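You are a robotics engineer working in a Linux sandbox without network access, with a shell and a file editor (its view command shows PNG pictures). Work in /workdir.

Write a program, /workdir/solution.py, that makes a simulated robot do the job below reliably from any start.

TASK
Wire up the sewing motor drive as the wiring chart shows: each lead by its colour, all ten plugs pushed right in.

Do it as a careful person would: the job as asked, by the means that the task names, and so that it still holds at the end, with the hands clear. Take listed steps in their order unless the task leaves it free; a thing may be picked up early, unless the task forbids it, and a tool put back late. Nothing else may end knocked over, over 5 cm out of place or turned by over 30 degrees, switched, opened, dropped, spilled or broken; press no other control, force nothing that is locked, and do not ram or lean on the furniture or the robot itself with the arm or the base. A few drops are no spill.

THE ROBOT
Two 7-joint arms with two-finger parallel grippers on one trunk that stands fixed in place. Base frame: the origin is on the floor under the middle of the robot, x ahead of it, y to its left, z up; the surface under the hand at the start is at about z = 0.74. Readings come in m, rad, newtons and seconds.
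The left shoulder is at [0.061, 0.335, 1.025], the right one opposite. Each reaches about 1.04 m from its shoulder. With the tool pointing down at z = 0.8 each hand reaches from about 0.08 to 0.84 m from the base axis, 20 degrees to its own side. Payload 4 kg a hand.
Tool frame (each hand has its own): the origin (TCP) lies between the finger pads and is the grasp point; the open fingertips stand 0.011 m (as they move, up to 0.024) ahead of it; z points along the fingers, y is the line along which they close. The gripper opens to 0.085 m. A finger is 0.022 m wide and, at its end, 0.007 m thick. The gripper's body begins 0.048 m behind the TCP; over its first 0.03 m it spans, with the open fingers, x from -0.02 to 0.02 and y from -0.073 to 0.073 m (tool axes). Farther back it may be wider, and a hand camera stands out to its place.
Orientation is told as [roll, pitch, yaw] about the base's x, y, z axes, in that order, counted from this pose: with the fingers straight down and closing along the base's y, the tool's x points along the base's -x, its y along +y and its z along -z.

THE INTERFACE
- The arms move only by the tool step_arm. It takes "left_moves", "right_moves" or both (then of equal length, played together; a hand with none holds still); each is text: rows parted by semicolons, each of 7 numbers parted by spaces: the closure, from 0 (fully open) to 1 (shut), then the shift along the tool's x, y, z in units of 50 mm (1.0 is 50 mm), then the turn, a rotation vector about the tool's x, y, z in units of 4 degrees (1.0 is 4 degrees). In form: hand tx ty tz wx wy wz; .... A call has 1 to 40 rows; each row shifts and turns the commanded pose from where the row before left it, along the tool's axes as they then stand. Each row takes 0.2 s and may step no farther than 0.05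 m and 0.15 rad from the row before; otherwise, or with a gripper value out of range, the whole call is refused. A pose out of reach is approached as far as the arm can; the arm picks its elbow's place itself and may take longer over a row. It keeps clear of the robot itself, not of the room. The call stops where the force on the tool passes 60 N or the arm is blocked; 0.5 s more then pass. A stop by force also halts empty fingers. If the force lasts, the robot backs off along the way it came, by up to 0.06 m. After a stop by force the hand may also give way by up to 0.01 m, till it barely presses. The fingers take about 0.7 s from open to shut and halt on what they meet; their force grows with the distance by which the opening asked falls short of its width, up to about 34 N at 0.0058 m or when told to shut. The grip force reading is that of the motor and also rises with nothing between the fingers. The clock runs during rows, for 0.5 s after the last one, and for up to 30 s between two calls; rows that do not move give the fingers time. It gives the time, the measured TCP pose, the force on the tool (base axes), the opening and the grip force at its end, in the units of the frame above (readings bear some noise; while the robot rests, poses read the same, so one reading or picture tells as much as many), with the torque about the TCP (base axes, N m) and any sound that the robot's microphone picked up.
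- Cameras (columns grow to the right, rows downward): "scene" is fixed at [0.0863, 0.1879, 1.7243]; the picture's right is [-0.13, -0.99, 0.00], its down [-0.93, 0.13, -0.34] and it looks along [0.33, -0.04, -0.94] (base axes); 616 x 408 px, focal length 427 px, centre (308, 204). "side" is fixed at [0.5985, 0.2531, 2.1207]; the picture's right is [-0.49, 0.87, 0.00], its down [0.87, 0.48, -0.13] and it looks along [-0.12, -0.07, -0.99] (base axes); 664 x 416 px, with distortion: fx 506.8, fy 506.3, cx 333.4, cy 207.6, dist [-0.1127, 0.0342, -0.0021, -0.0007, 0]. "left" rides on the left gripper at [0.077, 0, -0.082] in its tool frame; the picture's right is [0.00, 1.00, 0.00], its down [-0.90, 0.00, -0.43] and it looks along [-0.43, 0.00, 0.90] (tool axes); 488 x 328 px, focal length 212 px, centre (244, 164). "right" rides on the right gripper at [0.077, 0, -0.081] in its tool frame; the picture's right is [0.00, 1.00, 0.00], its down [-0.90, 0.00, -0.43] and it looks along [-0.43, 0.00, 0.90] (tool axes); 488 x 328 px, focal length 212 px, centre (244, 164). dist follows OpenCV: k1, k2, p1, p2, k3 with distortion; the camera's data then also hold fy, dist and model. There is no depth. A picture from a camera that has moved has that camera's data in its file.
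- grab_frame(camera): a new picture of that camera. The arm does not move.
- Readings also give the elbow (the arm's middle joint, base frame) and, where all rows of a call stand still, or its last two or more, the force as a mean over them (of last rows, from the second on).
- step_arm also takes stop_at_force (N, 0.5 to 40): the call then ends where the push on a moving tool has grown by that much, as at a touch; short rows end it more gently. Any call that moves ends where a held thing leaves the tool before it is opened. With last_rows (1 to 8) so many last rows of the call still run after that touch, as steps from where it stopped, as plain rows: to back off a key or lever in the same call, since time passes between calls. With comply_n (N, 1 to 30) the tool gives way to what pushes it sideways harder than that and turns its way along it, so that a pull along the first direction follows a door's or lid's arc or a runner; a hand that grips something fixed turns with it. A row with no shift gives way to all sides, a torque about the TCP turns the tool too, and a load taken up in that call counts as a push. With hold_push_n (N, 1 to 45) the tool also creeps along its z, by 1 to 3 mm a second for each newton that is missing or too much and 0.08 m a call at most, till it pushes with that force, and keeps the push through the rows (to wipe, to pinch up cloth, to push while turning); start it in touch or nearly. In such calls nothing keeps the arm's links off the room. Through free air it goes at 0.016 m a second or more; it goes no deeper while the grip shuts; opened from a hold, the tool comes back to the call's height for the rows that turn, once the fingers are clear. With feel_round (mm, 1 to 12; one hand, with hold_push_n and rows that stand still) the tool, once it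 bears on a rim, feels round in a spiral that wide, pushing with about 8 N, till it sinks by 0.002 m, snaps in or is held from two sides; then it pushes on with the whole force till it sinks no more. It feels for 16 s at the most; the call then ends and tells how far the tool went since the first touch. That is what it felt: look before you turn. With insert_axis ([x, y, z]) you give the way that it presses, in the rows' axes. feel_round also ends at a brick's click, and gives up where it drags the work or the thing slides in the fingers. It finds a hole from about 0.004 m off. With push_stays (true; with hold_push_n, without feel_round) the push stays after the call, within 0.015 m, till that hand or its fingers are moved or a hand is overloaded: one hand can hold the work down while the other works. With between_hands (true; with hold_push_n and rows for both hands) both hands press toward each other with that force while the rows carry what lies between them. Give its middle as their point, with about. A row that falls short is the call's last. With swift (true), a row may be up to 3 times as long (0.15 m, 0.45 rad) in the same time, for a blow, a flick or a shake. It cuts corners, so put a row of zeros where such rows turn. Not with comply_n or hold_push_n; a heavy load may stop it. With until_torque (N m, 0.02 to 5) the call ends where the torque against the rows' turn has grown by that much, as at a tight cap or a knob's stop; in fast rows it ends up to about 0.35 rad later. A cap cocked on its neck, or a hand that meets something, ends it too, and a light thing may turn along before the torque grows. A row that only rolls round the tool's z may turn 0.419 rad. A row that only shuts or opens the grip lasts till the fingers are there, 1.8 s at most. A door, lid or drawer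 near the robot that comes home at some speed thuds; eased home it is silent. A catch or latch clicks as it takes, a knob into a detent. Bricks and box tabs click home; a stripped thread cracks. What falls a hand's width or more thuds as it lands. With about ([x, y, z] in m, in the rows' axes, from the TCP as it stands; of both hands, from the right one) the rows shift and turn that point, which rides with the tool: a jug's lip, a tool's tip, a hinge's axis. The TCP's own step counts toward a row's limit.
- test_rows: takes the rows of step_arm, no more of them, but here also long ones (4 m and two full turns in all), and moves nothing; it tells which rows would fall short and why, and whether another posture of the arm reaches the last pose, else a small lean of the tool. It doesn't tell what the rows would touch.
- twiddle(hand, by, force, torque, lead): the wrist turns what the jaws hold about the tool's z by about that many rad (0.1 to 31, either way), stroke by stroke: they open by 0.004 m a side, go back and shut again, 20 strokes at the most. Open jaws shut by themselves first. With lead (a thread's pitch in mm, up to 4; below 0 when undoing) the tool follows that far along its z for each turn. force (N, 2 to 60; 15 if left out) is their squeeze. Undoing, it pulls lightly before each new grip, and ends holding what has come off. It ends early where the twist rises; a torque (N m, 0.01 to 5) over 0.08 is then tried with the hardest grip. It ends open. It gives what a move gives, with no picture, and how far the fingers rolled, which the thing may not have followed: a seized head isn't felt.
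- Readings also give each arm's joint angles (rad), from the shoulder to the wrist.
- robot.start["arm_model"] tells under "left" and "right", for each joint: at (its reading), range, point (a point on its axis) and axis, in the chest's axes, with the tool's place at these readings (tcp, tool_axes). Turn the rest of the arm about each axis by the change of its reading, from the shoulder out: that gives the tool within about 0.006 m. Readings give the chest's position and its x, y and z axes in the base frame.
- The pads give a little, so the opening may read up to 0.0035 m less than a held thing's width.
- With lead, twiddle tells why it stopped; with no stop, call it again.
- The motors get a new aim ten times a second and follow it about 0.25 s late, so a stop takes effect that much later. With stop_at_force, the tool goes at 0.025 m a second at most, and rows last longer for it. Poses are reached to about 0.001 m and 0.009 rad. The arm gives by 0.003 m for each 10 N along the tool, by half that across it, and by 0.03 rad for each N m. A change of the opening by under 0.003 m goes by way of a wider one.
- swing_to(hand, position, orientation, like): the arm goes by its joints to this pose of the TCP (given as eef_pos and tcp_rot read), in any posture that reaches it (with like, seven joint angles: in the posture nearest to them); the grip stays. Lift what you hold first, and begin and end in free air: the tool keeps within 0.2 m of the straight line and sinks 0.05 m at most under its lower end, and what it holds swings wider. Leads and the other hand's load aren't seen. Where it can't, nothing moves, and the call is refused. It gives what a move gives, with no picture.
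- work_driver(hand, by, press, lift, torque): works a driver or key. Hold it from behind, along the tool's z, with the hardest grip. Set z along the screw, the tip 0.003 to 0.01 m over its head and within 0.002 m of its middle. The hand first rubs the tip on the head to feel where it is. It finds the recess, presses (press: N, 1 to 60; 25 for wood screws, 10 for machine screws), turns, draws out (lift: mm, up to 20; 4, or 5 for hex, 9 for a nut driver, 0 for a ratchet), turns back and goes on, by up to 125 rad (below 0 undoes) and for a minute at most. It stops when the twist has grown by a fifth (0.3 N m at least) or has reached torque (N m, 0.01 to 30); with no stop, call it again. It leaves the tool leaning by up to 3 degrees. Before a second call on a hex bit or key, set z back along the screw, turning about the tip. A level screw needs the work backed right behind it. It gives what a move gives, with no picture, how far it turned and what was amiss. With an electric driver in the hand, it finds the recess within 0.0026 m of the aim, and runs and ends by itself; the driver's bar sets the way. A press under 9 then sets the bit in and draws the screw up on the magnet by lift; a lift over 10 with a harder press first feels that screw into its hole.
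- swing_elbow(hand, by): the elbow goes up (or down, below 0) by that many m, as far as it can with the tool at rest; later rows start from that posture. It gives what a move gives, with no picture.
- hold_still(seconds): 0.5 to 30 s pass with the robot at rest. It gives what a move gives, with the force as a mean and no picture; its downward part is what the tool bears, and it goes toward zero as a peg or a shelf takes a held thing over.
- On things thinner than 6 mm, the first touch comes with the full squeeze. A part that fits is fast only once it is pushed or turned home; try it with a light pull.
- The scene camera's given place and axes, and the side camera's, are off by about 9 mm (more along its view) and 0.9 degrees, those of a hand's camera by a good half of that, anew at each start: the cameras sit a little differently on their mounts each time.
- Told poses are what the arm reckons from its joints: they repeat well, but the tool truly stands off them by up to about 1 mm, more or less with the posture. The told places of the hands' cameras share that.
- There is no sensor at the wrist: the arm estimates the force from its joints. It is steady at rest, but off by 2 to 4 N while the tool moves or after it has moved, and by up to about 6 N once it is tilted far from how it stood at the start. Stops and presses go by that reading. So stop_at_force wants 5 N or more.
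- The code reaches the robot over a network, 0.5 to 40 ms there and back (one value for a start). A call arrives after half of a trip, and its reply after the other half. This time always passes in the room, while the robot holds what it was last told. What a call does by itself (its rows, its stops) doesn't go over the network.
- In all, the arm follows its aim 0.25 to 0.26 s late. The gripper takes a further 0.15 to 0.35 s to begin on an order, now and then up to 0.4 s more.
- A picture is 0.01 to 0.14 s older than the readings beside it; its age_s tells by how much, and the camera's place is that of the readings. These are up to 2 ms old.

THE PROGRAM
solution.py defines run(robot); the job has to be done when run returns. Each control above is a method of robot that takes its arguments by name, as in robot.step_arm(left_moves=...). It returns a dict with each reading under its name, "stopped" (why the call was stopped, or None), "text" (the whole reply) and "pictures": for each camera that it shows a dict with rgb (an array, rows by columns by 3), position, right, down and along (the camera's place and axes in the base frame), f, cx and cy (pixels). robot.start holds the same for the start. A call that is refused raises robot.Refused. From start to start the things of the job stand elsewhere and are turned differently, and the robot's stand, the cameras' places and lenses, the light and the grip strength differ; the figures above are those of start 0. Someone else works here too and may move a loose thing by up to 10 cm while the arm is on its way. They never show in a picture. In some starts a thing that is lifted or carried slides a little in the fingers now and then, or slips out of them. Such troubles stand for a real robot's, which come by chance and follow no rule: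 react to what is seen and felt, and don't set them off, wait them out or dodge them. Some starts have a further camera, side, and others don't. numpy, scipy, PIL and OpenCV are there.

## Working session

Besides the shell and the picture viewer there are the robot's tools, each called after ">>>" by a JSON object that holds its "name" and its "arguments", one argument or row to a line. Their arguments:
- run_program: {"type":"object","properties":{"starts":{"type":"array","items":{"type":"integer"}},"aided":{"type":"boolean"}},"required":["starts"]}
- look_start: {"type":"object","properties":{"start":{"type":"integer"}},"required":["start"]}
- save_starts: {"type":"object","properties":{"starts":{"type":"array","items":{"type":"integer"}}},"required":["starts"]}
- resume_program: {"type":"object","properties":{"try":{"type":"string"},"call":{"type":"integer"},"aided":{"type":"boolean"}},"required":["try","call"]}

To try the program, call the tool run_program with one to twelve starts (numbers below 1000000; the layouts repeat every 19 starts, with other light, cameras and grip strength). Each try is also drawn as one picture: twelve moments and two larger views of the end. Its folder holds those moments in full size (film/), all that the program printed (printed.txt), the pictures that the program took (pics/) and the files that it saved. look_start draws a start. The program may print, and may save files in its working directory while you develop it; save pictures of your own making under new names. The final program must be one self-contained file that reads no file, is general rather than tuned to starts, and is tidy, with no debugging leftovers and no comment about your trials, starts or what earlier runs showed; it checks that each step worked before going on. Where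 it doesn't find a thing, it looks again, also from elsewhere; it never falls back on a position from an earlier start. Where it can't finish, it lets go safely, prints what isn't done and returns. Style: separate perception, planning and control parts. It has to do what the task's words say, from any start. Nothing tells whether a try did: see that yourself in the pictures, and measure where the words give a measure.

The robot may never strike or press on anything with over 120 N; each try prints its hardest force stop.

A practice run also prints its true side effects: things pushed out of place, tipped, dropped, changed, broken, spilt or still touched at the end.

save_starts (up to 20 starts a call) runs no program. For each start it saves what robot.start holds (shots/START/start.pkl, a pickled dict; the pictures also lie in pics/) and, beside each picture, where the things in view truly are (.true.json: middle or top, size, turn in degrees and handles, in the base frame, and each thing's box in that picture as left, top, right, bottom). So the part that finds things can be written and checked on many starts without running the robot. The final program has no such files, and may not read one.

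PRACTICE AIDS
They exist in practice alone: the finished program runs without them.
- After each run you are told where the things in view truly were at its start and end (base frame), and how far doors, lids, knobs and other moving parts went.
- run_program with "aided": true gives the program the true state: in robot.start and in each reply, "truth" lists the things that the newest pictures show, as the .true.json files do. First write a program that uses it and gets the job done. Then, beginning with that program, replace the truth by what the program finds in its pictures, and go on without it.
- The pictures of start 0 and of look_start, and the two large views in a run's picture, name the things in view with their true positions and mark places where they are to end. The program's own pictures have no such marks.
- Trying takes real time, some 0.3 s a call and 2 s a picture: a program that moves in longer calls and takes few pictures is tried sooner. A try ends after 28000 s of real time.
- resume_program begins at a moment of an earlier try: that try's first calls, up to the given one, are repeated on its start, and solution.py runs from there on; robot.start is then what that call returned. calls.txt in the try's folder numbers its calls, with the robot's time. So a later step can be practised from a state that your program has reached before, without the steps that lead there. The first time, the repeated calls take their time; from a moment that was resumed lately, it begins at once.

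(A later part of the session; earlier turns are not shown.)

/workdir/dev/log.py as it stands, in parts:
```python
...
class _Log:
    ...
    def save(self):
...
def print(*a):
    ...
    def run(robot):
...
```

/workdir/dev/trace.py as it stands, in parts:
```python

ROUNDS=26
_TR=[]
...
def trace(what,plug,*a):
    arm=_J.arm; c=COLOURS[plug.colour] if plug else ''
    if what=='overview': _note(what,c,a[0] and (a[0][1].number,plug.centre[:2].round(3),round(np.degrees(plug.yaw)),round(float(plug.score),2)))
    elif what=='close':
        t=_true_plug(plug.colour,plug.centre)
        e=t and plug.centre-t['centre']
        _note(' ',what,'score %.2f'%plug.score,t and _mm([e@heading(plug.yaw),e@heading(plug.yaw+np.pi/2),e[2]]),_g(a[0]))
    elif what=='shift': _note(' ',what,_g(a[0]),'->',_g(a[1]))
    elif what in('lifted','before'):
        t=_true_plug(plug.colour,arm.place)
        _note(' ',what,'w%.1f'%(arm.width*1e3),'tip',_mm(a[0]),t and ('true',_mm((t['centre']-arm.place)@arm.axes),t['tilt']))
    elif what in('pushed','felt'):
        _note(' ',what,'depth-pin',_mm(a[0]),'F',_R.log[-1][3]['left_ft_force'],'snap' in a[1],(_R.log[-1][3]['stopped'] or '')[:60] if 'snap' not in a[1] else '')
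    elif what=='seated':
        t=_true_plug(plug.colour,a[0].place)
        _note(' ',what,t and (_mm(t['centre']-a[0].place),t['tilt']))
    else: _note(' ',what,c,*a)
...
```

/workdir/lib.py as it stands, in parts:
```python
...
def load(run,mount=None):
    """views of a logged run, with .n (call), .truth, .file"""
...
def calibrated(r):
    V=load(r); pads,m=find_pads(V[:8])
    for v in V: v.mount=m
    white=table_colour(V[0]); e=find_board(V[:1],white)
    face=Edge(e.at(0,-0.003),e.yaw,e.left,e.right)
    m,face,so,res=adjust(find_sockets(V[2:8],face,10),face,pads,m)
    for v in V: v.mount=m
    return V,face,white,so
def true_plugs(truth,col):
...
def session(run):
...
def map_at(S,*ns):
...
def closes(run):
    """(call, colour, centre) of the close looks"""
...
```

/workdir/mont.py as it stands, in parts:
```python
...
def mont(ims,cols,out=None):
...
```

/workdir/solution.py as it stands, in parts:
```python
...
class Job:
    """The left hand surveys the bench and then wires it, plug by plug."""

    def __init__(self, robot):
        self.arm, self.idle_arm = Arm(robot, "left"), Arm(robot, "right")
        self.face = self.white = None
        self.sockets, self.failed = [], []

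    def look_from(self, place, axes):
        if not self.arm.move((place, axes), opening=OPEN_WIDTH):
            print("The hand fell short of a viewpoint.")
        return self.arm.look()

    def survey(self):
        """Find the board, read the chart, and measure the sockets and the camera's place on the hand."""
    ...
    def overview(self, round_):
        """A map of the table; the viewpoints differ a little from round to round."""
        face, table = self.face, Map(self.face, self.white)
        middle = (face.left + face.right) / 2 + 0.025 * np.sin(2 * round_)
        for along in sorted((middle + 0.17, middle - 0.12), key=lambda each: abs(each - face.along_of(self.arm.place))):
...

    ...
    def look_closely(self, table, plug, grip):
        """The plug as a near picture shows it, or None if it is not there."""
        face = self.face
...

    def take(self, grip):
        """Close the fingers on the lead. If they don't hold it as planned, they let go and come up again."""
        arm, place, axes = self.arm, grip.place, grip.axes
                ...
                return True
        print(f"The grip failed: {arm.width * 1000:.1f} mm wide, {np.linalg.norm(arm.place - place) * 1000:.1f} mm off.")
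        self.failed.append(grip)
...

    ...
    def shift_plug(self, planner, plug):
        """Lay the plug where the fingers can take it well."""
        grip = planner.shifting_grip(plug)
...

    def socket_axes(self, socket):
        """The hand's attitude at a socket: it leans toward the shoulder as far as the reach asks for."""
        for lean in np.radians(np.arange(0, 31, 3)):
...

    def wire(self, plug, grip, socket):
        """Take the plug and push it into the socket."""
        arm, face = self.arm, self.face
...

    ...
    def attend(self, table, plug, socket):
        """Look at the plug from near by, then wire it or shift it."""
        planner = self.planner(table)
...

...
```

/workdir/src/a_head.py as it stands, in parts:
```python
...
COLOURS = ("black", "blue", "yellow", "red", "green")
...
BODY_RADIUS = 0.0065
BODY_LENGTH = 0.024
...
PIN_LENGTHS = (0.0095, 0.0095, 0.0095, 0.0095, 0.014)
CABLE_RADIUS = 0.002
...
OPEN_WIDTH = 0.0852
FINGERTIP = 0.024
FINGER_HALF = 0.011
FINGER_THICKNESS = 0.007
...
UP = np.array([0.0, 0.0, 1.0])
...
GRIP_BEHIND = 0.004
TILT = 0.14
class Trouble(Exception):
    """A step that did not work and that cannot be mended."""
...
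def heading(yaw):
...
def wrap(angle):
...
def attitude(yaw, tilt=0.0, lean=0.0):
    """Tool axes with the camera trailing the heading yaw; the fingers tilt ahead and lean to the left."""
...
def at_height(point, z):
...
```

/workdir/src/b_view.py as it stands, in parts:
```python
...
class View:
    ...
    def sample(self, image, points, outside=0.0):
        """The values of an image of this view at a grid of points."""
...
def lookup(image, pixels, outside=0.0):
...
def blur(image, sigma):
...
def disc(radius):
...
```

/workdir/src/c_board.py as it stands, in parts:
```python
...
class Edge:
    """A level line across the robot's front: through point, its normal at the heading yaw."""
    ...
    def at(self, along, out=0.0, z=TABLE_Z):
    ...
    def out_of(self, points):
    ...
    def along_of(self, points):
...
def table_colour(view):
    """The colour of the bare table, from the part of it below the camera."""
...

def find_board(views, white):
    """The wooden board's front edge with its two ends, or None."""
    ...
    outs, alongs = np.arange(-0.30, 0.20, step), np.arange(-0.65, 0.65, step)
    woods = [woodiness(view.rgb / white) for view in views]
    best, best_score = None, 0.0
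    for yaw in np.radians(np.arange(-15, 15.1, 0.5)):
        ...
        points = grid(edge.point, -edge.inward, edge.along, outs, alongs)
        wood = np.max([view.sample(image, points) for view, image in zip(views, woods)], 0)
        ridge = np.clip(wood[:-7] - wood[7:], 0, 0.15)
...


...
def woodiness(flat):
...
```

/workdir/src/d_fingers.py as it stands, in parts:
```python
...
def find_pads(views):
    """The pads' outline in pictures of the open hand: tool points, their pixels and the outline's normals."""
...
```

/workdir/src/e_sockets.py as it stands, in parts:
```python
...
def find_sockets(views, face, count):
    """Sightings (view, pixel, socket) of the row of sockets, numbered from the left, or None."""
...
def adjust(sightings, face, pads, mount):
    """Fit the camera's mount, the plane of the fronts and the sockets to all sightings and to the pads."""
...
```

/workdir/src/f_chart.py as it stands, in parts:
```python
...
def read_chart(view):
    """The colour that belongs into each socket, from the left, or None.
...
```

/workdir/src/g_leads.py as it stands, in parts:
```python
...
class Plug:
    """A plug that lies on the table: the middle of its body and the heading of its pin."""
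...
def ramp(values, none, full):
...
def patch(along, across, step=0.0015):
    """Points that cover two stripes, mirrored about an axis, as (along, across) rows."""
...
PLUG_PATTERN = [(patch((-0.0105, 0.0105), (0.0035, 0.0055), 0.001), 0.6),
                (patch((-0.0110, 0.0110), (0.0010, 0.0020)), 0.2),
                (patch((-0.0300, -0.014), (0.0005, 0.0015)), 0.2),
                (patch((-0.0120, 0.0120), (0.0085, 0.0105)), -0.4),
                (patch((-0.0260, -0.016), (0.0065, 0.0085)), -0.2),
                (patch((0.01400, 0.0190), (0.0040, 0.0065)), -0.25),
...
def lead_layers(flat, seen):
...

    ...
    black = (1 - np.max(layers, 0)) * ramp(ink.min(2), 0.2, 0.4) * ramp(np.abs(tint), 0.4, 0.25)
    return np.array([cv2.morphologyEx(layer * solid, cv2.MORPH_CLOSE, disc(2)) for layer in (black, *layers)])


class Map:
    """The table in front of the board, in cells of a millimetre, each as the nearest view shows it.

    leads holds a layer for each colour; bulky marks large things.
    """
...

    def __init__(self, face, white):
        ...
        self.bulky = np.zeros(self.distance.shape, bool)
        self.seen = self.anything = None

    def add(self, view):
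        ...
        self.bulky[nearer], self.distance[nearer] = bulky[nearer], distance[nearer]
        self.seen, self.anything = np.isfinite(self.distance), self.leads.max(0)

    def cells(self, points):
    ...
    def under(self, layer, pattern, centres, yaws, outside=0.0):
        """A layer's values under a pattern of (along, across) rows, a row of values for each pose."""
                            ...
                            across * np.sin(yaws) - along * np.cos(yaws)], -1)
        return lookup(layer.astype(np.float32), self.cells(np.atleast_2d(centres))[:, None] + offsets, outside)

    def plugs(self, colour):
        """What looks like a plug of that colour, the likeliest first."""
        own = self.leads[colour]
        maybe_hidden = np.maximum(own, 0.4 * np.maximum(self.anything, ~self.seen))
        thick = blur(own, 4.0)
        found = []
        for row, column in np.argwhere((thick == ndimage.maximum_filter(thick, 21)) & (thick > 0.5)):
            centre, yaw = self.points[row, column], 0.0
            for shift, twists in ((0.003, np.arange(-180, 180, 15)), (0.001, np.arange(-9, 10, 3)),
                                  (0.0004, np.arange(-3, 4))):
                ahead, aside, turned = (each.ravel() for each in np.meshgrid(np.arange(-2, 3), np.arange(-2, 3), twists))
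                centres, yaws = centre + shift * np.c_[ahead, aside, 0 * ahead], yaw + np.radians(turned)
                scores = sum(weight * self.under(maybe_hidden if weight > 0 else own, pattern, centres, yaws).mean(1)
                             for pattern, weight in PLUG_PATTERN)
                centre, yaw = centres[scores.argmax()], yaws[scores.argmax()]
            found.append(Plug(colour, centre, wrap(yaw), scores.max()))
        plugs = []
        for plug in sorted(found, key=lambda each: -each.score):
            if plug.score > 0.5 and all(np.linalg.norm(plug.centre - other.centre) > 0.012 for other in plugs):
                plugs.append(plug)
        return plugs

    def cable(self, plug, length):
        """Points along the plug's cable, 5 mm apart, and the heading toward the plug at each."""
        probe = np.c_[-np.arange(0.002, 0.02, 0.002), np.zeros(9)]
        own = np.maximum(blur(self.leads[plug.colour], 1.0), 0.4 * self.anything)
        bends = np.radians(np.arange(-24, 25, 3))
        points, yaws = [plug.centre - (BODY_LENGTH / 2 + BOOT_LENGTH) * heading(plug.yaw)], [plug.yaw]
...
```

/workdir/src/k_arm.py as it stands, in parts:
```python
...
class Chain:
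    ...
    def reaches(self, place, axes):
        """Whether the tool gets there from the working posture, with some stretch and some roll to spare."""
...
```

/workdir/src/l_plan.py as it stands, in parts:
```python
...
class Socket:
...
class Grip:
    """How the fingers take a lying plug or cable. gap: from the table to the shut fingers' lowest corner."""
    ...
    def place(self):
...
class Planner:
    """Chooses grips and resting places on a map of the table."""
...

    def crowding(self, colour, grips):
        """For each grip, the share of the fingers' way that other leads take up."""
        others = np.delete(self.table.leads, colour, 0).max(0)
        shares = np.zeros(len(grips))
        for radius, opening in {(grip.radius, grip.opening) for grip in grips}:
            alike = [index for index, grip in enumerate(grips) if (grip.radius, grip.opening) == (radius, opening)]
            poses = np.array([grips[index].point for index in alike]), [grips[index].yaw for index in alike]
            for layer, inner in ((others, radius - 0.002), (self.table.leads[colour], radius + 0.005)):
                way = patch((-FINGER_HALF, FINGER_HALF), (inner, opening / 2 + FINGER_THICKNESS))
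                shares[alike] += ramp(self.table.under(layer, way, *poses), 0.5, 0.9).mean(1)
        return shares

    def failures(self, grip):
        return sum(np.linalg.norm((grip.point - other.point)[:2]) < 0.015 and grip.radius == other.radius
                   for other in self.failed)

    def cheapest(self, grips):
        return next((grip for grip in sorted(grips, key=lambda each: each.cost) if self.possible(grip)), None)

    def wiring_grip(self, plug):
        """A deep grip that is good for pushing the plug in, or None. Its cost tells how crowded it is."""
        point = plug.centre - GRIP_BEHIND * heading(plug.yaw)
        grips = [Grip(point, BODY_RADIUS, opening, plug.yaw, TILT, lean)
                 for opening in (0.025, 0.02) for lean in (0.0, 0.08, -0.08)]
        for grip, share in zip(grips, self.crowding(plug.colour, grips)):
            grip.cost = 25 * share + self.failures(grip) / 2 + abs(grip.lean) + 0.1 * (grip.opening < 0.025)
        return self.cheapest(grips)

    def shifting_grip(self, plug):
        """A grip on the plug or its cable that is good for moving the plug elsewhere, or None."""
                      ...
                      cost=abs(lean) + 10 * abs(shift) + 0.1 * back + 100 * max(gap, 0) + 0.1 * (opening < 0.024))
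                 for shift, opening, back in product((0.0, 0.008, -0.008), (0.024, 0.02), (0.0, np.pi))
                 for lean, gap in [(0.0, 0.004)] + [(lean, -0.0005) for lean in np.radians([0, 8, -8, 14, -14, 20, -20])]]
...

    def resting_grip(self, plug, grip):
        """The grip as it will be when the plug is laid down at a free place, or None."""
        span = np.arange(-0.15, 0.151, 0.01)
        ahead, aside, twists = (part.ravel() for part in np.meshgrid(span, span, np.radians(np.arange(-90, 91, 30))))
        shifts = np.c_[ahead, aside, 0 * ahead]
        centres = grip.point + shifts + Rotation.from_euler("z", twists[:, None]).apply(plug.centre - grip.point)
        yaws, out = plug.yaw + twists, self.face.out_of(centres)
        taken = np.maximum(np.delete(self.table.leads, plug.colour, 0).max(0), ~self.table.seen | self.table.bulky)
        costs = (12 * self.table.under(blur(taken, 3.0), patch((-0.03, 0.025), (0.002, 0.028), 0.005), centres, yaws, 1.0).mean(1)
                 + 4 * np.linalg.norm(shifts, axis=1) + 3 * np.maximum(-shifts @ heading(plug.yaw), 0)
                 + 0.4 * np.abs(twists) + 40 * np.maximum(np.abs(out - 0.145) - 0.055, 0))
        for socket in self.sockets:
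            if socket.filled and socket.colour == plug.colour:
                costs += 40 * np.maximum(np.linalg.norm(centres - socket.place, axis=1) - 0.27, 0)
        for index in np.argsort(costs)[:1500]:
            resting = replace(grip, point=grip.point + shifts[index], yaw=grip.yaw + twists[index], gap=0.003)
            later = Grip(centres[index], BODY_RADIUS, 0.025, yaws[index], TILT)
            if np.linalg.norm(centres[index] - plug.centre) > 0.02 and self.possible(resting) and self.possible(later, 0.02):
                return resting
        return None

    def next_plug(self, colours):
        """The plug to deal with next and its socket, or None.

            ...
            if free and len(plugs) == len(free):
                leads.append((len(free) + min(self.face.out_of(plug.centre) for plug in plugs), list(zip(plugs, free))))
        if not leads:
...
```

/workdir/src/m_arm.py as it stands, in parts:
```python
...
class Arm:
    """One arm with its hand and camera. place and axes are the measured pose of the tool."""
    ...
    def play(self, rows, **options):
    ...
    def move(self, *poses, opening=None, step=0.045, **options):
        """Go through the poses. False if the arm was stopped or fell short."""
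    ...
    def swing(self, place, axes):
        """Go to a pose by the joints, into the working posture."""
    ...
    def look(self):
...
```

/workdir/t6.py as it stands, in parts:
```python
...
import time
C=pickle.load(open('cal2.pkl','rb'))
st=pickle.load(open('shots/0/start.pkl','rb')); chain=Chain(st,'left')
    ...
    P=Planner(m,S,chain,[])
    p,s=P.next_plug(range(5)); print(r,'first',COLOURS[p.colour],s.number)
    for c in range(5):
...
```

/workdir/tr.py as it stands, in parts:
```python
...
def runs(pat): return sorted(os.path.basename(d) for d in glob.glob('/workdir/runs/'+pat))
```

View /workdir/view/a.png

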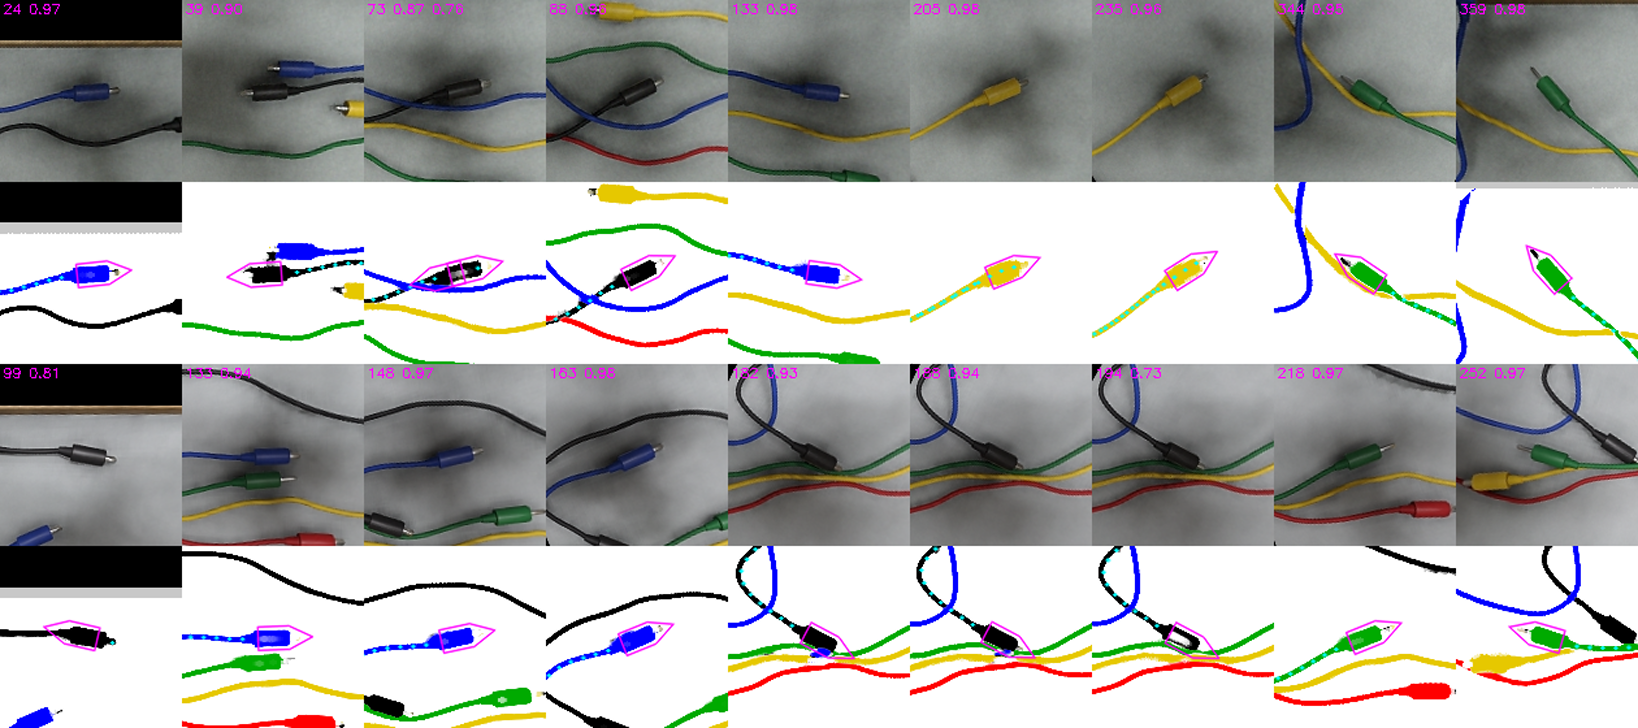

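```bash
cd /workdir && python3 - <<'EOF'
s=open('src/g_leads.py').read()
a=s.index('    def plugs(self, colour)'); b=s.index('    def cable(self')
s=s[:a]+'''    def plugs(self, colour):
        """What looks like a plug of that colour, the likeliest first."""
        if colour not in self.found:
            thick = blur(self.leads[colour], 4.0)
            spots = self.points[(thick == ndimage.maximum_filter(thick, 17)) & (thick > 0.5)]
            fits = [self.fit_plug(colour, spot, side) for spot in spots for side in np.arange(4) * np.pi / 2]
            self.found[colour] = plugs = []
            for plug in sorted(fits, key=lambda each: -each.score):
                if plug.score > 0.5 and all(np.linalg.norm(plug.centre - other.centre) > 0.015 for other in plugs):
                    plugs.append(plug)
        return self.found[colour]

    def fit_plug(self, colour, centre, yaw):
        """The plug that fits best near a place and a heading. One with no cable behind it counts for less."""
        own = self.leads[colour]
        for shift, twists in ((0.0025, np.arange(-40, 41, 10)), (0.001, np.arange(-6, 7, 3)), (0.0004, np.arange(-2, 3))):
            ahead, aside, turned = (each.ravel() for each in np.meshgrid(np.arange(-2, 3), np.arange(-2, 3), twists))
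            centres, yaws = centre + shift * np.c_[ahead, aside, 0 * ahead], yaw + np.radians(turned)
            scores = sum(weight * self.under(self.maybe[colour] if weight > 0 else own, pattern, centres, yaws).mean(1)
                         for pattern, weight in PLUG_PATTERN)
            centre, yaw = centres[scores.argmax()], yaws[scores.argmax()]
        plug = Plug(colour, centre, wrap(yaw), scores.max())
        if plug.score > 0.5:
            plug.score -= 0.03 * (10 - len(self.cable(plug, 0.05)[0]))
        return plug

'''+s[b:]
s=s.replace("""        self.seen = self.anything = None
""","""        self.seen, self.maybe, self.found = None, None, {}
""")
s=s.replace("""        self.seen, self.anything = np.isfinite(self.distance), self.leads.max(0)
""","""        self.seen, self.found = np.isfinite(self.distance), {}
        self.maybe = np.maximum(self.leads, 0.4 * np.maximum(self.leads.max(0), ~self.seen))
""")
s=s.replace("""        own = np.maximum(blur(self.leads[plug.colour], 1.0), 0.4 * self.anything)
""","""        own = blur(self.maybe[plug.colour] * self.seen, 1.0)
""")
s=s.replace("return lookup(layer.astype(np.float32), self","return lookup(layer, self")
s=s.replace("    leads holds a layer for each colour; bulky marks large things.","    leads holds a layer for each colour, maybe the same with the places where it could be hidden;\n    bulky marks large things.")
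s=s.replace("cv2.MORPH_CLOSE, disc(2)) for layer","cv2.MORPH_CLOSE, disc(3)) for layer")
open('src/g_leads.py','w').write(s)
EOF
cat > t8.py <<'EOF'
# plug detection against the truth over all logged overviews and close looks
from lib import *
from multiprocessing import Pool
def check(tag,m,truth,colours,near=None):
    E=[];msg=[]
    for c in colours:
        T=[(q,y) for q,y in true_plugs(truth,COLOURS[c]) if q[2]<0.765]
        if not T: continue
        P=m.plugs(c)
        for q,y in T:
            if near is not None and np.linalg.norm(q-near)>0.02: continue
            p=min(P,key=lambda p:np.linalg.norm(p.centre-q)) if P else None
            if p is None or np.linalg.norm((p.centre-q)[:2])>0.008: msg.append(('miss',COLOURS[c],q[:2].round(3))); continue
            d=p.centre-q; dy=np.degrees(wrap(p.yaw-y))
            if abs(dy)>20: msg.append(('flip',COLOURS[c],q[:2].round(3),round(dy))); continue
            if near is None and [id(x) for x in P].index(id(p))>=len(T): msg.append(('outranked',COLOURS[c],q[:2].round(3),round(float(p.score),2)))
            E.append((d@heading(y)*1000,d@heading(y+np.pi/2)*1000,dy,p.score*100))
    if msg: print(tag,msg,flush=True)
    return E
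def one(run):
    EO=[];EC=[]
    if run.startswith('008'):
        mo,fd,white,so=pickle.load(open('cal2.pkl','rb'))[run]; V=load(run,mo); m=Map(Edge(**fd),white)
        for v in V[8:10]: m.add(v)
        return check(run,m,uniq(V[8].truth+V[9].truth),range(5)),[]
    S=session(run)
    for n,c,p in closes(run):
        m=map_at(S,n-2,n)
        EO+=check(f'{run}:{n}',m,uniq(S[0][n].truth+S[0][n-2].truth),range(5))
        if n+2 in S[0]:
            m.add(S[0][n+2]); EC+=check(f'{run}:{n+2} close',m,S[0][n+2].truth,[c],p)
    return EO,EC
def uniq(T):
    out=[]
    for t in T:
        if not any(t['name']==u['name'] and np.linalg.norm(np.subtract(t['centre'],u['centre']))<0.008 for u in out): out.append(t)
    return out
R=[r for a in sys.argv[1:] for r in runs(a)]
cv2.setNumThreads(1)
with Pool(2) as P: out=P.map(one,R,1)
for k in (0,1):
    E=np.array([e for o in out for e in o[k]])
    if len(E): print(len(E),E.mean(0).round(1),E.std(0).round(1),np.abs(E[:,:3]).max(0).round(1),np.percentile(E[:,3],[0,1,5]).round())
EOF
export OMP_NUM_THREADS=1; time python3 t8.py '009*' '008*' | cut -c1-200
```

```text
462 [ 0.2 -0.1  0.8 97.2] [1.4 1.1 1.7 2.8] [5.8 2.9 8.6] [76. 86. 92.]
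49 [ 0.4 -0.2  0.  96.1] [0.9 1.  1.6 3.6] [2.  1.8 3.3] [81. 82. 90.]
real	0m40.951s
user	1m15.417s
sys	0m2.198s
```

```bash
cd /workdir && python3 - <<'EOF'
from lib import *
L=pickle.load(open('runs/009_start5/log.pkl','rb'))
last=None
for n,name,k,e in L:
    if name=='grab_frame':
        t=[(t['centre'],t['tilt']) for t in e['truth'] if t['name']=='black plug' and t['centre'][1]>0.33 and t['centre'][2]>0.77]
        if t and t!=last: print(n,t); last=t
V,face,white,S=session('009_start5')
print([s.place.round(4) for s in S])
ims=[V[n].rgb[::-1,::-1][60:260,120:380] for n in (60,62,67,316,318,323)]
save('a',mont([i.astype(np.uint8) for i in ims],3),2.2)
EOF
grep "lifted\|before\|pushed\|seated" runs/009_start10/trace.txt | cut -c1-100 | awk 'NR%4!=1' | head -24
```

```text
62 [([0.474, 0.345, 0.781], 90)]
67 [([0.492, 0.343, 0.782], 90)]
114 [([0.491, 0.343, 0.781], 94)]
129 [([0.49, 0.344, 0.783], 88)]
141 [([0.49, 0.344, 0.782], 89)]
[array([0.5058, 0.3439, 0.7816]), array([0.5056, 0.2637, 0.7817]), array([0.5054, 0.1902, 0.7818]), array([0.5053, 0.1503, 0.7818]), array([0.5052, 0.1099, 0.7818]), array([0.5051, 0.0701, 0.7819]), array([0.505 , 0.0296, 0.7821]), array([ 0.5048, -0.0373,  0.7821]), array([ 0.5046, -0.1096,  0.7822]), array([ 0.5045, -0.1573,  0.7819])]
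[122 189.9]   before w12.7 tip [-25.2  -0.   23. ] ('true', array([-3.7,  0.3, 19.7]), 90)
[124 194.1]   pushed depth-pin 0.5 F [-2.8, 0.5, 1.3] True 
[127 196.9]   seated (array([-11.8,   0.8,   0.3]), 91)
[171 263.2]   before w12.7 tip [-24.9   0.   23. ] ('true', array([-3. , -0.1, 19.7]), 91)
[173 267.4]   pushed depth-pin 1.3 F [-0.4, 1.9, -1.0] True 
[176 270.9]   seated (array([-11.6,  -0.2,   0.5]), 91)
[241 374.4]   before w12.7 tip [-29.1   0.   23.9] ('true', array([-4.1, -0.3, 20. ]), 90)
[243 379.1]   pushed depth-pin 1.8 F [-1.0, 0.4, -0.9] True 
[246 381.8]   seated (array([-9.5, -0.7, -0.1]), 91)
[275 419.4]   before w12.7 tip [-29.7   0.   23.7] ('true', array([-5.2, -0.4, 20.5]), 89)
[277 423.9]   pushed depth-pin 0.8 F [-0.8, -1.3, 0.2] True 
[280 426.6]   seated (array([-9.6,  0. ,  0.3]), 90)
[294 445.2]   before w12.7 tip [-25.7  -0.   22.8] ('true', array([-5.3,  0.1, 19.8]), 90)
[296 449.4]   pushed depth-pin 0.9 F [-1.0, 0.8, -0.9] True 
[299 452.3]   seated (array([-11.7,   0.1,   0.7]), 91)
[313 471.7]   before w12.7 tip [-24.3   0.   23.2] ('true', array([-1.5, -0.1, 19.6]), 90)
[315 475.9]   pushed depth-pin 1.7 F [0.1, -0.8, -0.6] True 
[318 478.6]   seated (array([-11.5,  -0.7,   0.4]), 90)
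[332 497.6]   before w12.7 tip [-24.4  -0.   23.3] ('true', array([-2.2, -0.4, 20.4]), 91)
[334 501.7]   pushed depth-pin 1.6 F [-0.3, 0.5, -1.1] True 
[337 504.4]   seated (array([-11.5,  -0.1,   0.1]), 90)
[351 522.8]   before w12.7 tip [-25.5  -0.   22.7] ('true', array([-3.2,  0.5, 20.4]), 90)
[353 527.0]   pushed depth-pin 0.7 F [-0.2, 0.1, -0.4] True 
[356 529.6]   seated (array([-11.6,  -0.1,   0.3]), 91)
```

View /workdir/view/a.png

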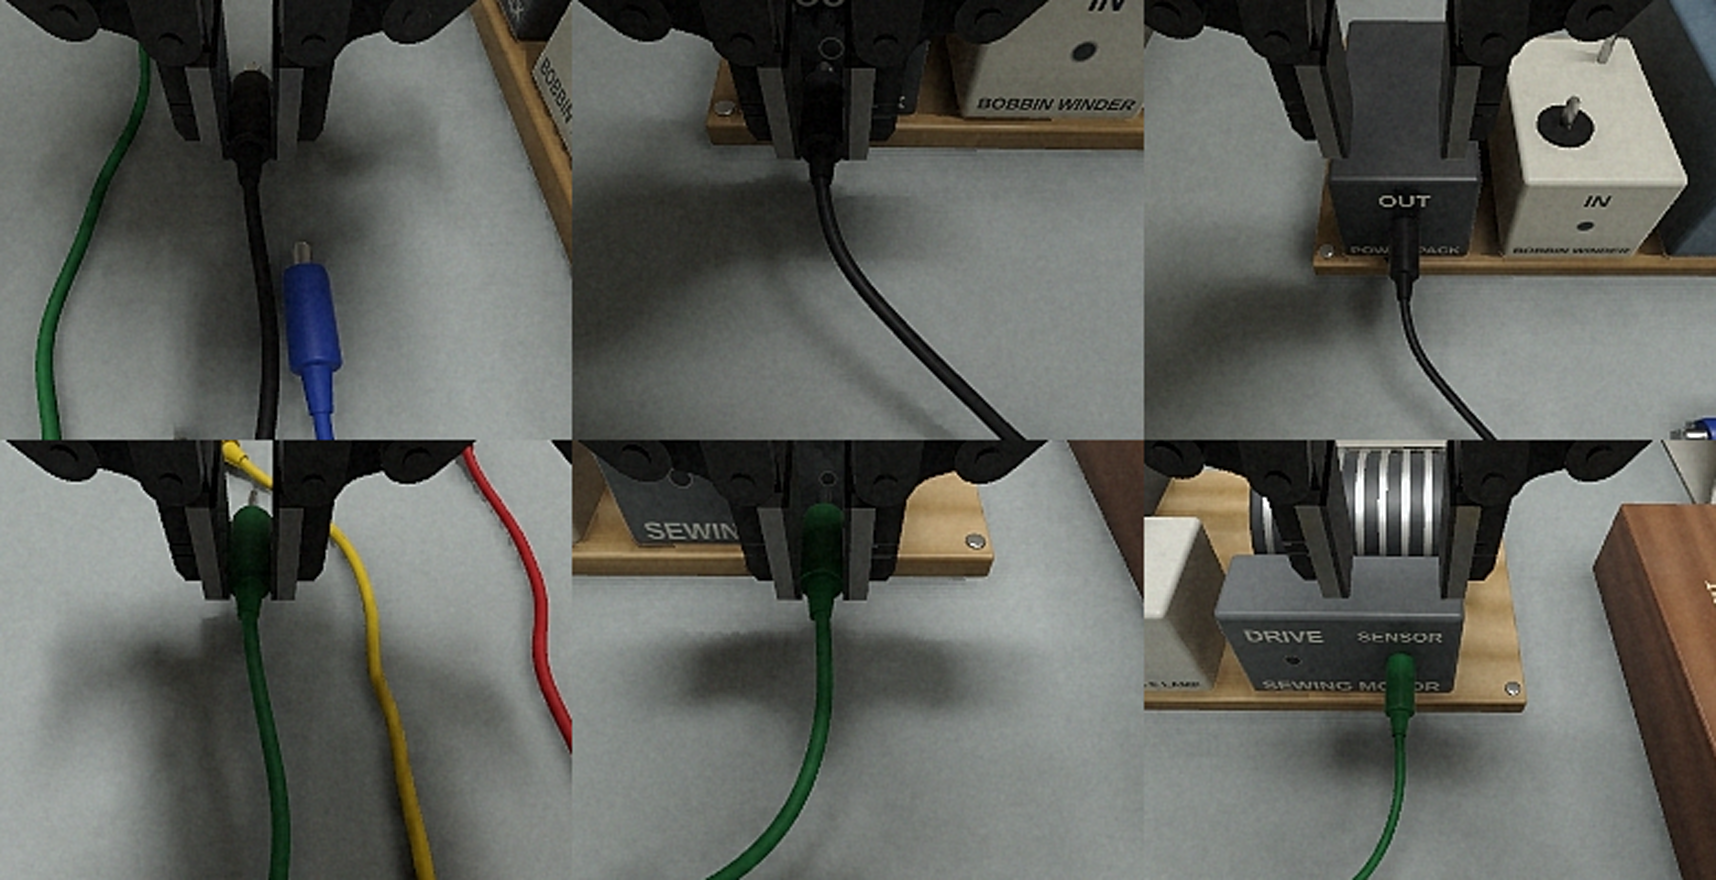

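```bash
cd /workdir && python3 - <<'EOF'
s=open('src/l_plan.py').read()
a=s.index('    def crowding('); b=s.index('    def failures(')
s=s[:a]+'''    def crowding(self, colour, grips):
        """For each grip, how much other leads are in the fingers' way; from 1 on it is likely to fail.

        Fingers that stay above the cables on the table mind only plugs, and what lies on top.
        """
        others = np.delete(self.table.leads, colour, 0).max(0)
        plugs = blur(others, 4.0) - 0.05
        costs = np.zeros(len(grips))
        for kind in {(grip.radius, grip.opening, grip.gap) for grip in grips}:
            alike = [index for index, grip in enumerate(grips) if (grip.radius, grip.opening, grip.gap) == kind]
            poses = np.array([grips[index].point for index in alike]), [grips[index].yaw for index in alike]
            radius, outer = kind[0], kind[1] / 2 + FINGER_THICKNESS
            low = 3 if kind[2] > CABLE_RADIUS else 25
            for layer, across, weight in ((others, (radius - 0.002, outer), low),
                                          (self.table.leads[colour], (radius + 0.005, outer), low),
                                          (plugs, (radius, outer + 0.002), 25), (others, (0.0, radius / 2), 15)):
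                way = patch((-FINGER_HALF - 0.002, FINGER_HALF + 0.002), across)
                costs[alike] += weight * ramp(self.table.under(layer, way, *poses), 0.5, 0.8).mean(1)
        return costs

'''+s[b:]
s=s.replace('''                 for opening in (0.025, 0.02) for lean in (0.0, 0.08, -0.08)]
        for grip, share in zip(grips, self.crowding(plug.colour, grips)):
            grip.cost = 25 * share + self.failures(grip) / 2 + abs(grip.lean) + 0.1 * (grip.opening < 0.025)''','''                 for opening in (0.025, 0.021) for lean in (0.0, 0.07, -0.07, 0.13, -0.13)]
        for grip, crowding in zip(grips, self.crowding(plug.colour, grips)):
            grip.cost = crowding + self.failures(grip) + abs(grip.lean) + 0.1 * (grip.opening < 0.025)''')
s=s.replace('''        for grip, share in zip(grips, self.crowding(plug.colour, grips)):
            grip.cost += (2 if grip.gap > CABLE_RADIUS else 20) * share + self.failures(grip)''','''        for grip, crowding in zip(grips, self.crowding(plug.colour, grips)):
            grip.cost += crowding + self.failures(grip)''')
s=s.replace("(0.024, 0.02), (0.0, np.pi))","(0.024, 0.021), (0.0, np.pi))")
a=s.index('    def resting_grip('); b=s.index('        for socket in self.sockets:\n            if socket.filled and')
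s=s[:a]+'''    def resting_grip(self, plug, grip):
        """The grip as it will be when the plug is laid down, or None.

        A good place is near, free and well in view, and leaves the stiff cable neither bent nor pushed.
        """
        span = np.arange(-0.15, 0.151, 0.01)
        by_cable = np.linalg.norm(plug.centre - grip.point)
        ahead, aside, twists = (part.ravel() for part in np.meshgrid(
            span, span, np.radians(np.arange(-90, 91, 22.5) if by_cable < 0.06 else [0.0])))
        shifts = np.c_[ahead, aside, 0 * ahead]
        follows = np.interp(by_cable, [0.06, 0.16], [1.0, 0.6])
        centres = grip.point + follows * shifts + Rotation.from_euler("z", twists[:, None]).apply(plug.centre - grip.point)
        yaws, anchor = plug.yaw + twists, self.table.cable(plug, 0.15)[0][-1]
        taken = np.maximum(np.delete(self.table.leads, plug.colour, 0).max(0), ~self.table.seen | self.table.bulky)
        around = patch((-0.03, 0.025), (0.002, 0.028), 0.005)
        stretch = np.linalg.norm(centres - anchor, axis=1) - np.linalg.norm(plug.centre - anchor)
        costs = (12 * self.table.under(blur(taken, 3.0), around, centres, yaws, 1.0).mean(1)
                 + 4 * np.linalg.norm(shifts, axis=1) + 5 * np.maximum(-stretch, 0) + 0.15 * np.abs(twists)
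                 + 0.5 * np.abs(wrap(yaws - np.arctan2(*(centres - anchor).T[1::-1])))
                 + 40 * np.maximum(np.abs(self.face.out_of(centres) - 0.145) - 0.06, 0))
'''+s[b:]
s=s.replace('''    def next_plug(self, colours):''','''    def next_plug(self, colours, last_colour):''')
s=s.replace('''                leads.append((len(free) + min(self.face.out_of(plug.centre) for plug in plugs), list(zip(plugs, free))))''','''                out = min([self.face.out_of(plug.centre) for plug in plugs] + [0.055] * (colour == last_colour))
                leads.append((len(free) + out, list(zip(plugs, free))))''')
open('src/l_plan.py','w').write(s)
EOF
cat > src/n_job.py <<'EOF'


# ------------------------------------------------------------------ control: the survey

def find_edge(arm):
    """The board's front edge and the colour of the table."""
    for place in ((0.48, 0.1, 1.02), (0.43, -0.03, 1.05), (0.54, 0.2, 1.05), (0.37, 0.2, 1.08)):
        arm.swing(np.array(place), attitude(0.0))
        view = arm.look()
        white = table_colour(view)
        edge = find_board(view, white)
        if edge:
            return edge, white
    raise Trouble("the board was not found")


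def find_colours(arm, edge):
    """The sockets' colours, from the left, as the chart behind the board shows them."""
    middle = (edge.left + edge.right) / 2
    for aside, out, z, tilt in ((0.03, 0.0, 0.99, 0.87), (0.08, -0.02, 0.98, 0.95), (-0.02, 0.0, 1.01, 0.8),
                                (0.12, 0.03, 0.97, 1.0), (0.05, 0.05, 1.03, 0.85)):
        colours = read_chart(arm.look_from(edge.at(middle + aside, out, z), attitude(edge.yaw, tilt)))
        if colours:
            return colours
    raise Trouble("the chart could not be read")


def measure_sockets(arm, edge, count):
    """The plane of the fronts and the sockets' places. This also tells the arm where its camera sits."""
    face, views = replace(edge, point=edge.at(0.0, -0.003)), []
    for aside, out, z in ((0.0, 0.03, 0.85), (0.03, 0.035, 0.84), (-0.02, 0.04, 0.86)):
        stops = np.linspace(edge.right + 0.09, edge.left - 0.07, 6) + aside
        if views and abs(edge.along_of(arm.place) - stops[-1]) < 0.2:
            stops = stops[::-1]
        views += [arm.look_from(edge.at(along, out, z), attitude(edge.yaw, 0.43)) for along in stops]
        pads, mount = find_pads(views)
        for view in views:
            view.mount = mount
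        sightings = find_sockets(views, face, count)
        if sightings:
            mount, fitted_face, places, misfit = adjust(sightings, face, pads, mount)
            trace("survey", None, misfit, len(sightings))
            if misfit < 1.5:
                arm.mount = mount
                return fitted_face, places
    raise Trouble("the sockets were not found")


# ------------------------------------------------------------------ control: the job

class Job:
    """The left hand surveys the bench and then wires it, plug by plug."""

    def __init__(self, robot):
        self.arm, self.idle_arm = Arm(robot, "left"), Arm(robot, "right")
        self.face = self.white = None
        self.sockets, self.failed = [], []
        self.round, self.shifts = 0, Counter()

    def survey(self):
        arm = self.arm
        self.idle_arm.move((np.array([0.3, -0.52, 1.05]), attitude(0.0)))
        edge, self.white = find_edge(arm)
        colours = find_colours(arm, edge)
        self.face, places = measure_sockets(arm, edge, len(colours))
        self.sockets = [Socket(index + 1, place + 0.0007 * UP, colour)
                        for index, (place, colour) in enumerate(zip(places, colours))]
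        arm.move((self.face.at(self.face.along_of(arm.place), 0.1, 0.93), attitude(self.face.yaw)))

    def overview(self):
        """A map of the table; the viewpoints differ a little from round to round."""
        face, table = self.face, Map(self.face, self.white)
        middle = (face.left + face.right) / 2 + 0.025 * np.sin(2 * self.round)
        out = 0.135 + 0.012 * np.cos(2 * self.round)
        for along in sorted((middle + 0.17, middle - 0.12), key=lambda each: abs(each - face.along_of(self.arm.place))):
            table.add(self.arm.look_from(face.at(along, out, 0.97), attitude(face.yaw)))
        return table

    def planner(self, table):
        return Planner(table, self.sockets, self.arm.chain, self.failed)

    def look_closely(self, table, plug, grip):
        """The plug as a near picture shows it, or None if it is not there."""
        face, axes = self.face, attitude(grip.yaw)
        spot = (plug.centre + grip.point) / 2 + (0.03 + 0.015 * np.sin(2 * self.round)) * heading(grip.yaw)
        place = face.at(min(face.along_of(spot), face.left + 0.05), max(face.out_of(spot), 0.06), 0.88)
        while not self.arm.chain.reaches(place, axes) and face.out_of(place) < 0.2:
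            place = place - 0.01 * face.inward
        table.add(self.arm.look_from(place, axes))
        return next((each for each in table.plugs(plug.colour) if np.linalg.norm(each.centre - plug.centre) < 0.025), None)

    def take(self, grip):
        """Close the fingers on the lead. If they don't hold it as planned, they let go and come up again."""
        arm, place, axes = self.arm, grip.place, grip.axes
        above = place - 0.025 * axes[:, 2]
        arm.move((at_height(above, arm.place[2]), axes), (above + 0.02 * UP, axes), opening=grip.opening)
        arm.move((above, axes), step=0.01)
        arm.move((place, axes), step=0.004, stop_at_force=12)
        if np.linalg.norm(arm.place - place) < 0.004:
            arm.grip(0.0)
            if 0.5 * grip.radius < arm.width < 2 * grip.radius + 0.0015 + 0.004 * (grip.tilt != TILT):
                return True
        print(f"The grip failed: {arm.width * 1000:.1f} mm wide, {np.linalg.norm(arm.place - place) * 1000:.1f} mm off.")
        self.failed.append(grip)
        self.let_go(grip.opening)
        return False

    def let_go(self, opening):
        arm = self.arm
        arm.grip(opening)
        above = arm.place - 0.03 * arm.axes[:, 2]
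        arm.move((above, arm.axes), (at_height(above, 0.88), arm.axes), step=0.025)

    def lay_down(self, grip):
        arm, place, axes = self.arm, grip.place, grip.axes
        arm.move((at_height(place, arm.place[2]), axes), (place + 0.015 * UP, axes), step=0.025)
        arm.move((place, axes), step=0.004, stop_at_force=10)
        trace("down", None, arm.width, (arm.place - place).round(4))
        self.let_go(grip.opening)

    def shift_plug(self, planner, plug):
        """Lay the plug where the fingers can take it well."""
        grip = planner.shifting_grip(plug)
        resting = grip and planner.resting_grip(plug, grip)
        trace("shift", plug, grip, resting)
        self.shifts[plug.colour] += 1
        if resting and self.take(grip):
            above = self.arm.place - 0.02 * self.arm.axes[:, 2]
            self.arm.move((above, grip.axes), (above + 0.03 * UP, grip.axes), step=0.015)
            self.lay_down(resting)

    def socket_axes(self, socket):
        """The hand's attitude at a socket: it leans toward the shoulder as far as the reach asks for."""
        for lean in np.radians(np.arange(0, 31, 3)):
            axes = attitude(self.face.yaw, TILT, -lean)
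            if self.arm.chain.reaches(socket.place + axes @ [0.01, 0.0, -FINGERTIP], axes):
                break
        return axes

    def wire(self, plug, grip, socket):
        """Take the plug and push it into the socket."""
        arm, face = self.arm, self.face
        if not self.take(grip):
            return
        pin = PIN_LENGTHS[plug.colour]
        tip = (plug.centre + (BODY_LENGTH / 2 + pin) * heading(plug.yaw) - arm.place) @ arm.axes * [1, 0, 1]
        axes = self.socket_axes(socket)

        def before(out, up=0.0):
            return socket.place - out * face.inward + up * UP - axes @ tip, axes

        trace("gripped", plug, tip, arm.look())
        above = arm.place - 0.02 * arm.axes[:, 2]
        arm.move((above, grip.axes), step=0.01)
        lifted = at_height(above, 0.845)
        turning = face.at(face.along_of(lifted), max(face.out_of(lifted), 0.09), 0.845)
        arm.move((lifted, grip.axes), (turning, grip.axes), before(0.06, 0.045), before(0.015, 0.03), before(0.008), step=0.03)
        trace("before", plug, tip, arm.look())
        if arm.width < BODY_RADIUS:
            print("The plug slipped out of the fingers.")
            self.let_go(0.025)
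            return
        arm.move(before(0.004), step=0.004)
        arm.move(before(-pin - 0.03), step=0.002, stop_at_force=17)
        depth = -face.out_of(arm.place + arm.axes @ tip)
        trace("pushed", plug, depth - pin, arm.text)
        if "snap" not in arm.text:
            arm.move(before(0.002), step=0.004)
            trace("before", plug, tip, arm.look())
            arm.play([np.zeros(6)] * 3, hold_push_n=20, feel_round=6, insert_axis=(face.inward @ arm.axes).tolist())
            depth = -face.out_of(arm.place + arm.axes @ tip)
            trace("felt", plug, depth - pin, arm.text)
        if "snap" in arm.text:
            socket.filled, self.shifts[plug.colour] = True, 0
            self.let_go(0.025)
            trace("seated", plug, socket, arm.look())
        else:
            arm.shift(-0.03 * face.inward, step=0.01)
            arm.shift(0.03 * UP)
            self.lay_down(Grip(face.at(face.along_of(socket.place), 0.13), BODY_RADIUS, 0.025, face.yaw, TILT, gap=0.003))

    def attend(self, table, plug, socket):
        """Look at the plug from near by, then wire it or shift it."""
        planner = self.planner(table)
        grip = planner.wiring_grip(plug) or planner.shifting_grip(plug)
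        plug = grip and self.look_closely(table, plug, grip)
        if not plug:
            trace("lost", None)
            return
        planner = self.planner(table)
        grip = planner.wiring_grip(plug)
        trace("close", plug, grip, table)
        if grip and grip.cost < 1 + 0.4 * self.shifts[plug.colour]:
            self.wire(plug, grip, socket)
        else:
            self.shift_plug(planner, plug)

    def press_home(self, socket):
        """Feel for the plug in its socket and push it once more: work on the other leads may have loosened it."""
        arm, axes = self.arm, self.socket_axes(socket)
        place = socket.place - (BODY_LENGTH / 2 + GRIP_BEHIND + 0.001) * self.face.inward - axes @ [0.0, 0.0, 0.019]
        above = place - 0.035 * axes[:, 2] - 0.005 * self.face.inward
        arm.move((at_height(above, 0.86), axes), (above, axes), opening=0.025)
        arm.move((place, axes), step=0.005, stop_at_force=10)
        arm.grip(0.0)
        start = arm.place
        socket.filled = arm.width > BODY_RADIUS
        if socket.filled:
            arm.shift(0.03 * self.face.inward, step=0.003, stop_at_force=16)
        trace("pressed", None, socket.number, arm.width, ((start - place) * 1000).round(1), ((arm.place - start) * 1000).round(1), "snap" in arm.text)
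        self.let_go(0.025)

    def work(self):
        self.survey()
        spent, colour = Counter(), None
        for self.round in range(ROUNDS):
            colours = {socket.colour for socket in self.sockets if not socket.filled and spent[socket.colour] < 12}
            if not colours:
                break
            table = self.overview()
            pair = self.planner(table).next_plug(colours, colour)
            trace("overview", pair and pair[0], pair, table)
            if pair:
                colour = pair[0].colour
                spent[colour] += 1
                self.attend(table, *pair)
        for socket in self.sockets:
            if socket.filled:
                self.press_home(socket)
        self.overview()
EOF
python3 - <<'EOF'
s=open('/workdir/src/m_arm.py').read()
s+='''
    def look_from(self, place, axes):
        """A picture with the hand open; it is true to the measured pose, even if the arm fell short."""
        self.move((place, axes), opening=OPEN_WIDTH)
        return self.look()
'''
open('/workdir/src/m_arm.py','w').write(s)
s=open('/workdir/src/c_board.py').read()
s=s.replace("def find_board(views, white):","def find_board(view, white):").replace("    woods = [woodiness(view.rgb / white) for view in views]\n","    image = woodiness(view.rgb / white)\n").replace("np.max([view.sample(image, points) for view, image in zip(views, woods)], 0)","view.sample(image, points)")
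open('/workdir/src/c_board.py','w').write(s)
s=open('/workdir/lib.py').read().replace("find_board(V[:1],white)","find_board(V[0],white)")
open('/workdir/lib.py','w').write(s)
s=open('/workdir/dev/trace.py').read().replace("('lifted','before')","('gripped','before')").replace("ROUNDS=26","ROUNDS=30")
open('/workdir/dev/trace.py','w').write(s)
EOF
sed -i 's/P.next_plug(range(5))/P.next_plug(range(5),None)/' t6.py; python3 t6.py | head -12 | cut -c1-150
python3 - <<'EOF'
from lib import *
for r in runs('008*')+runs('007*'):
    V=load(r); 
    p,m=find_pads(V[:8]); p2,m2=find_pads(V[2:8]); print(r,((m2-m)*1000).round(1),end='; ')
EOF
./build.sh dev/log.py dev/trace.py
```

```text
008_start10 first blue 2
   black out0.046 None | r6.5 o24 yaw-92 t0 l14 gap-0.5 cost0.24 out0.046 al-0.251 -> (array([-0.05,  0.01]), -22) 0.2
   black out0.171 None | r2.0 o15 yaw-24 t0 l0 gap-0.5 cost0.80 out0.099 al0.027 -> (array([-0.08, -0.15]), 0) 0.2
   blue out0.025 None | r2.0 o15 yaw74 t26 l-8 gap-0.5 cost1.83 out0.046 al0.080 -> (array([-0.09,  0.03]), 0) 0.2
   blue out0.014 None | r2.0 o15 yaw-72 t26 l8 gap-0.5 cost2.19 out0.045 al0.008 -> (array([-0.12, -0.04]), 0) 0.1
   yellow out0.163 1.1 | r6.5 o24 yaw95 t0 l0 gap4.0 cost0.60 out0.163 al0.075 -> (array([0.06, 0.02]), -22) 0.1
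   green out0.132 1.5 | r2.0 o15 yaw-80 t0 l0 gap-0.5 cost0.56 out0.134 al-0.100 -> (array([0.02, 0.  ]), 0) 0.1
008_start19 first black 1
   black out0.105 2.4 | r2.0 o15 yaw96 t0 l0 gap-0.5 cost0.62 out0.103 al0.155 -> (array([-0.08,  0.1 ]), 23) 0.1
   blue out0.063 2.5 | r2.0 o15 yaw-88 t0 l8 gap-0.5 cost1.02 out0.068 al0.001 -> (array([-0.05, -0.06]), 0) 0.1
008_start2 first black 3
   black out0.034 None | r6.5 o24 yaw-80 t0 l20 gap-0.5 cost0.43 out0.035 al-0.232 -> (array([-0.06, -0.09]), -22) 0.1
008_start10 [ 0.  -0.2  0.   0.2  1.1 -1. ]; 008_start19 [ 0.  -0.1 -0.   0.6  0.6 -0.9]; 008_start2 [ 0.  -0.   0.   0.1  0.1 -0.1]; 008_start20 [ 0.  -0.1 -0.   0.2  0.4 -0.3]; 008_start23 [ 0.   0.   0.  -0.1 -0.1  0.1]; 008_start28 [-0.   0.  -0.1  0.7  0.   0.3]; 008_start3 [-0.  -0.   0.   0.   0.3 -0.1]; 008_start30 [ 0.  -0.  -0.   0.4  0.2 -0.2]; 008_start5 [ 0.   0.1 -0.   0.2 -0.4  0.3]; 008_start6 [ 0.   0.  -0.   0.2 -0.   0. ]; 008_start7 [ 0.  -0.1  0.   0.1  0.4 -0.6]; 008_start8 [-0.   0.   0.  -0.1  0.1  0.4]; 007_start13 [ 0.  -0.  -0.   0.3  0.2 -0.3]; 007_start21 [ 0.  -0.1 -0.   0.1  0.1 -0.7]; 007_start4 [ 0.  -0.  -0.1  0.3  0.3 -0.3]; 1120 solution.py
```

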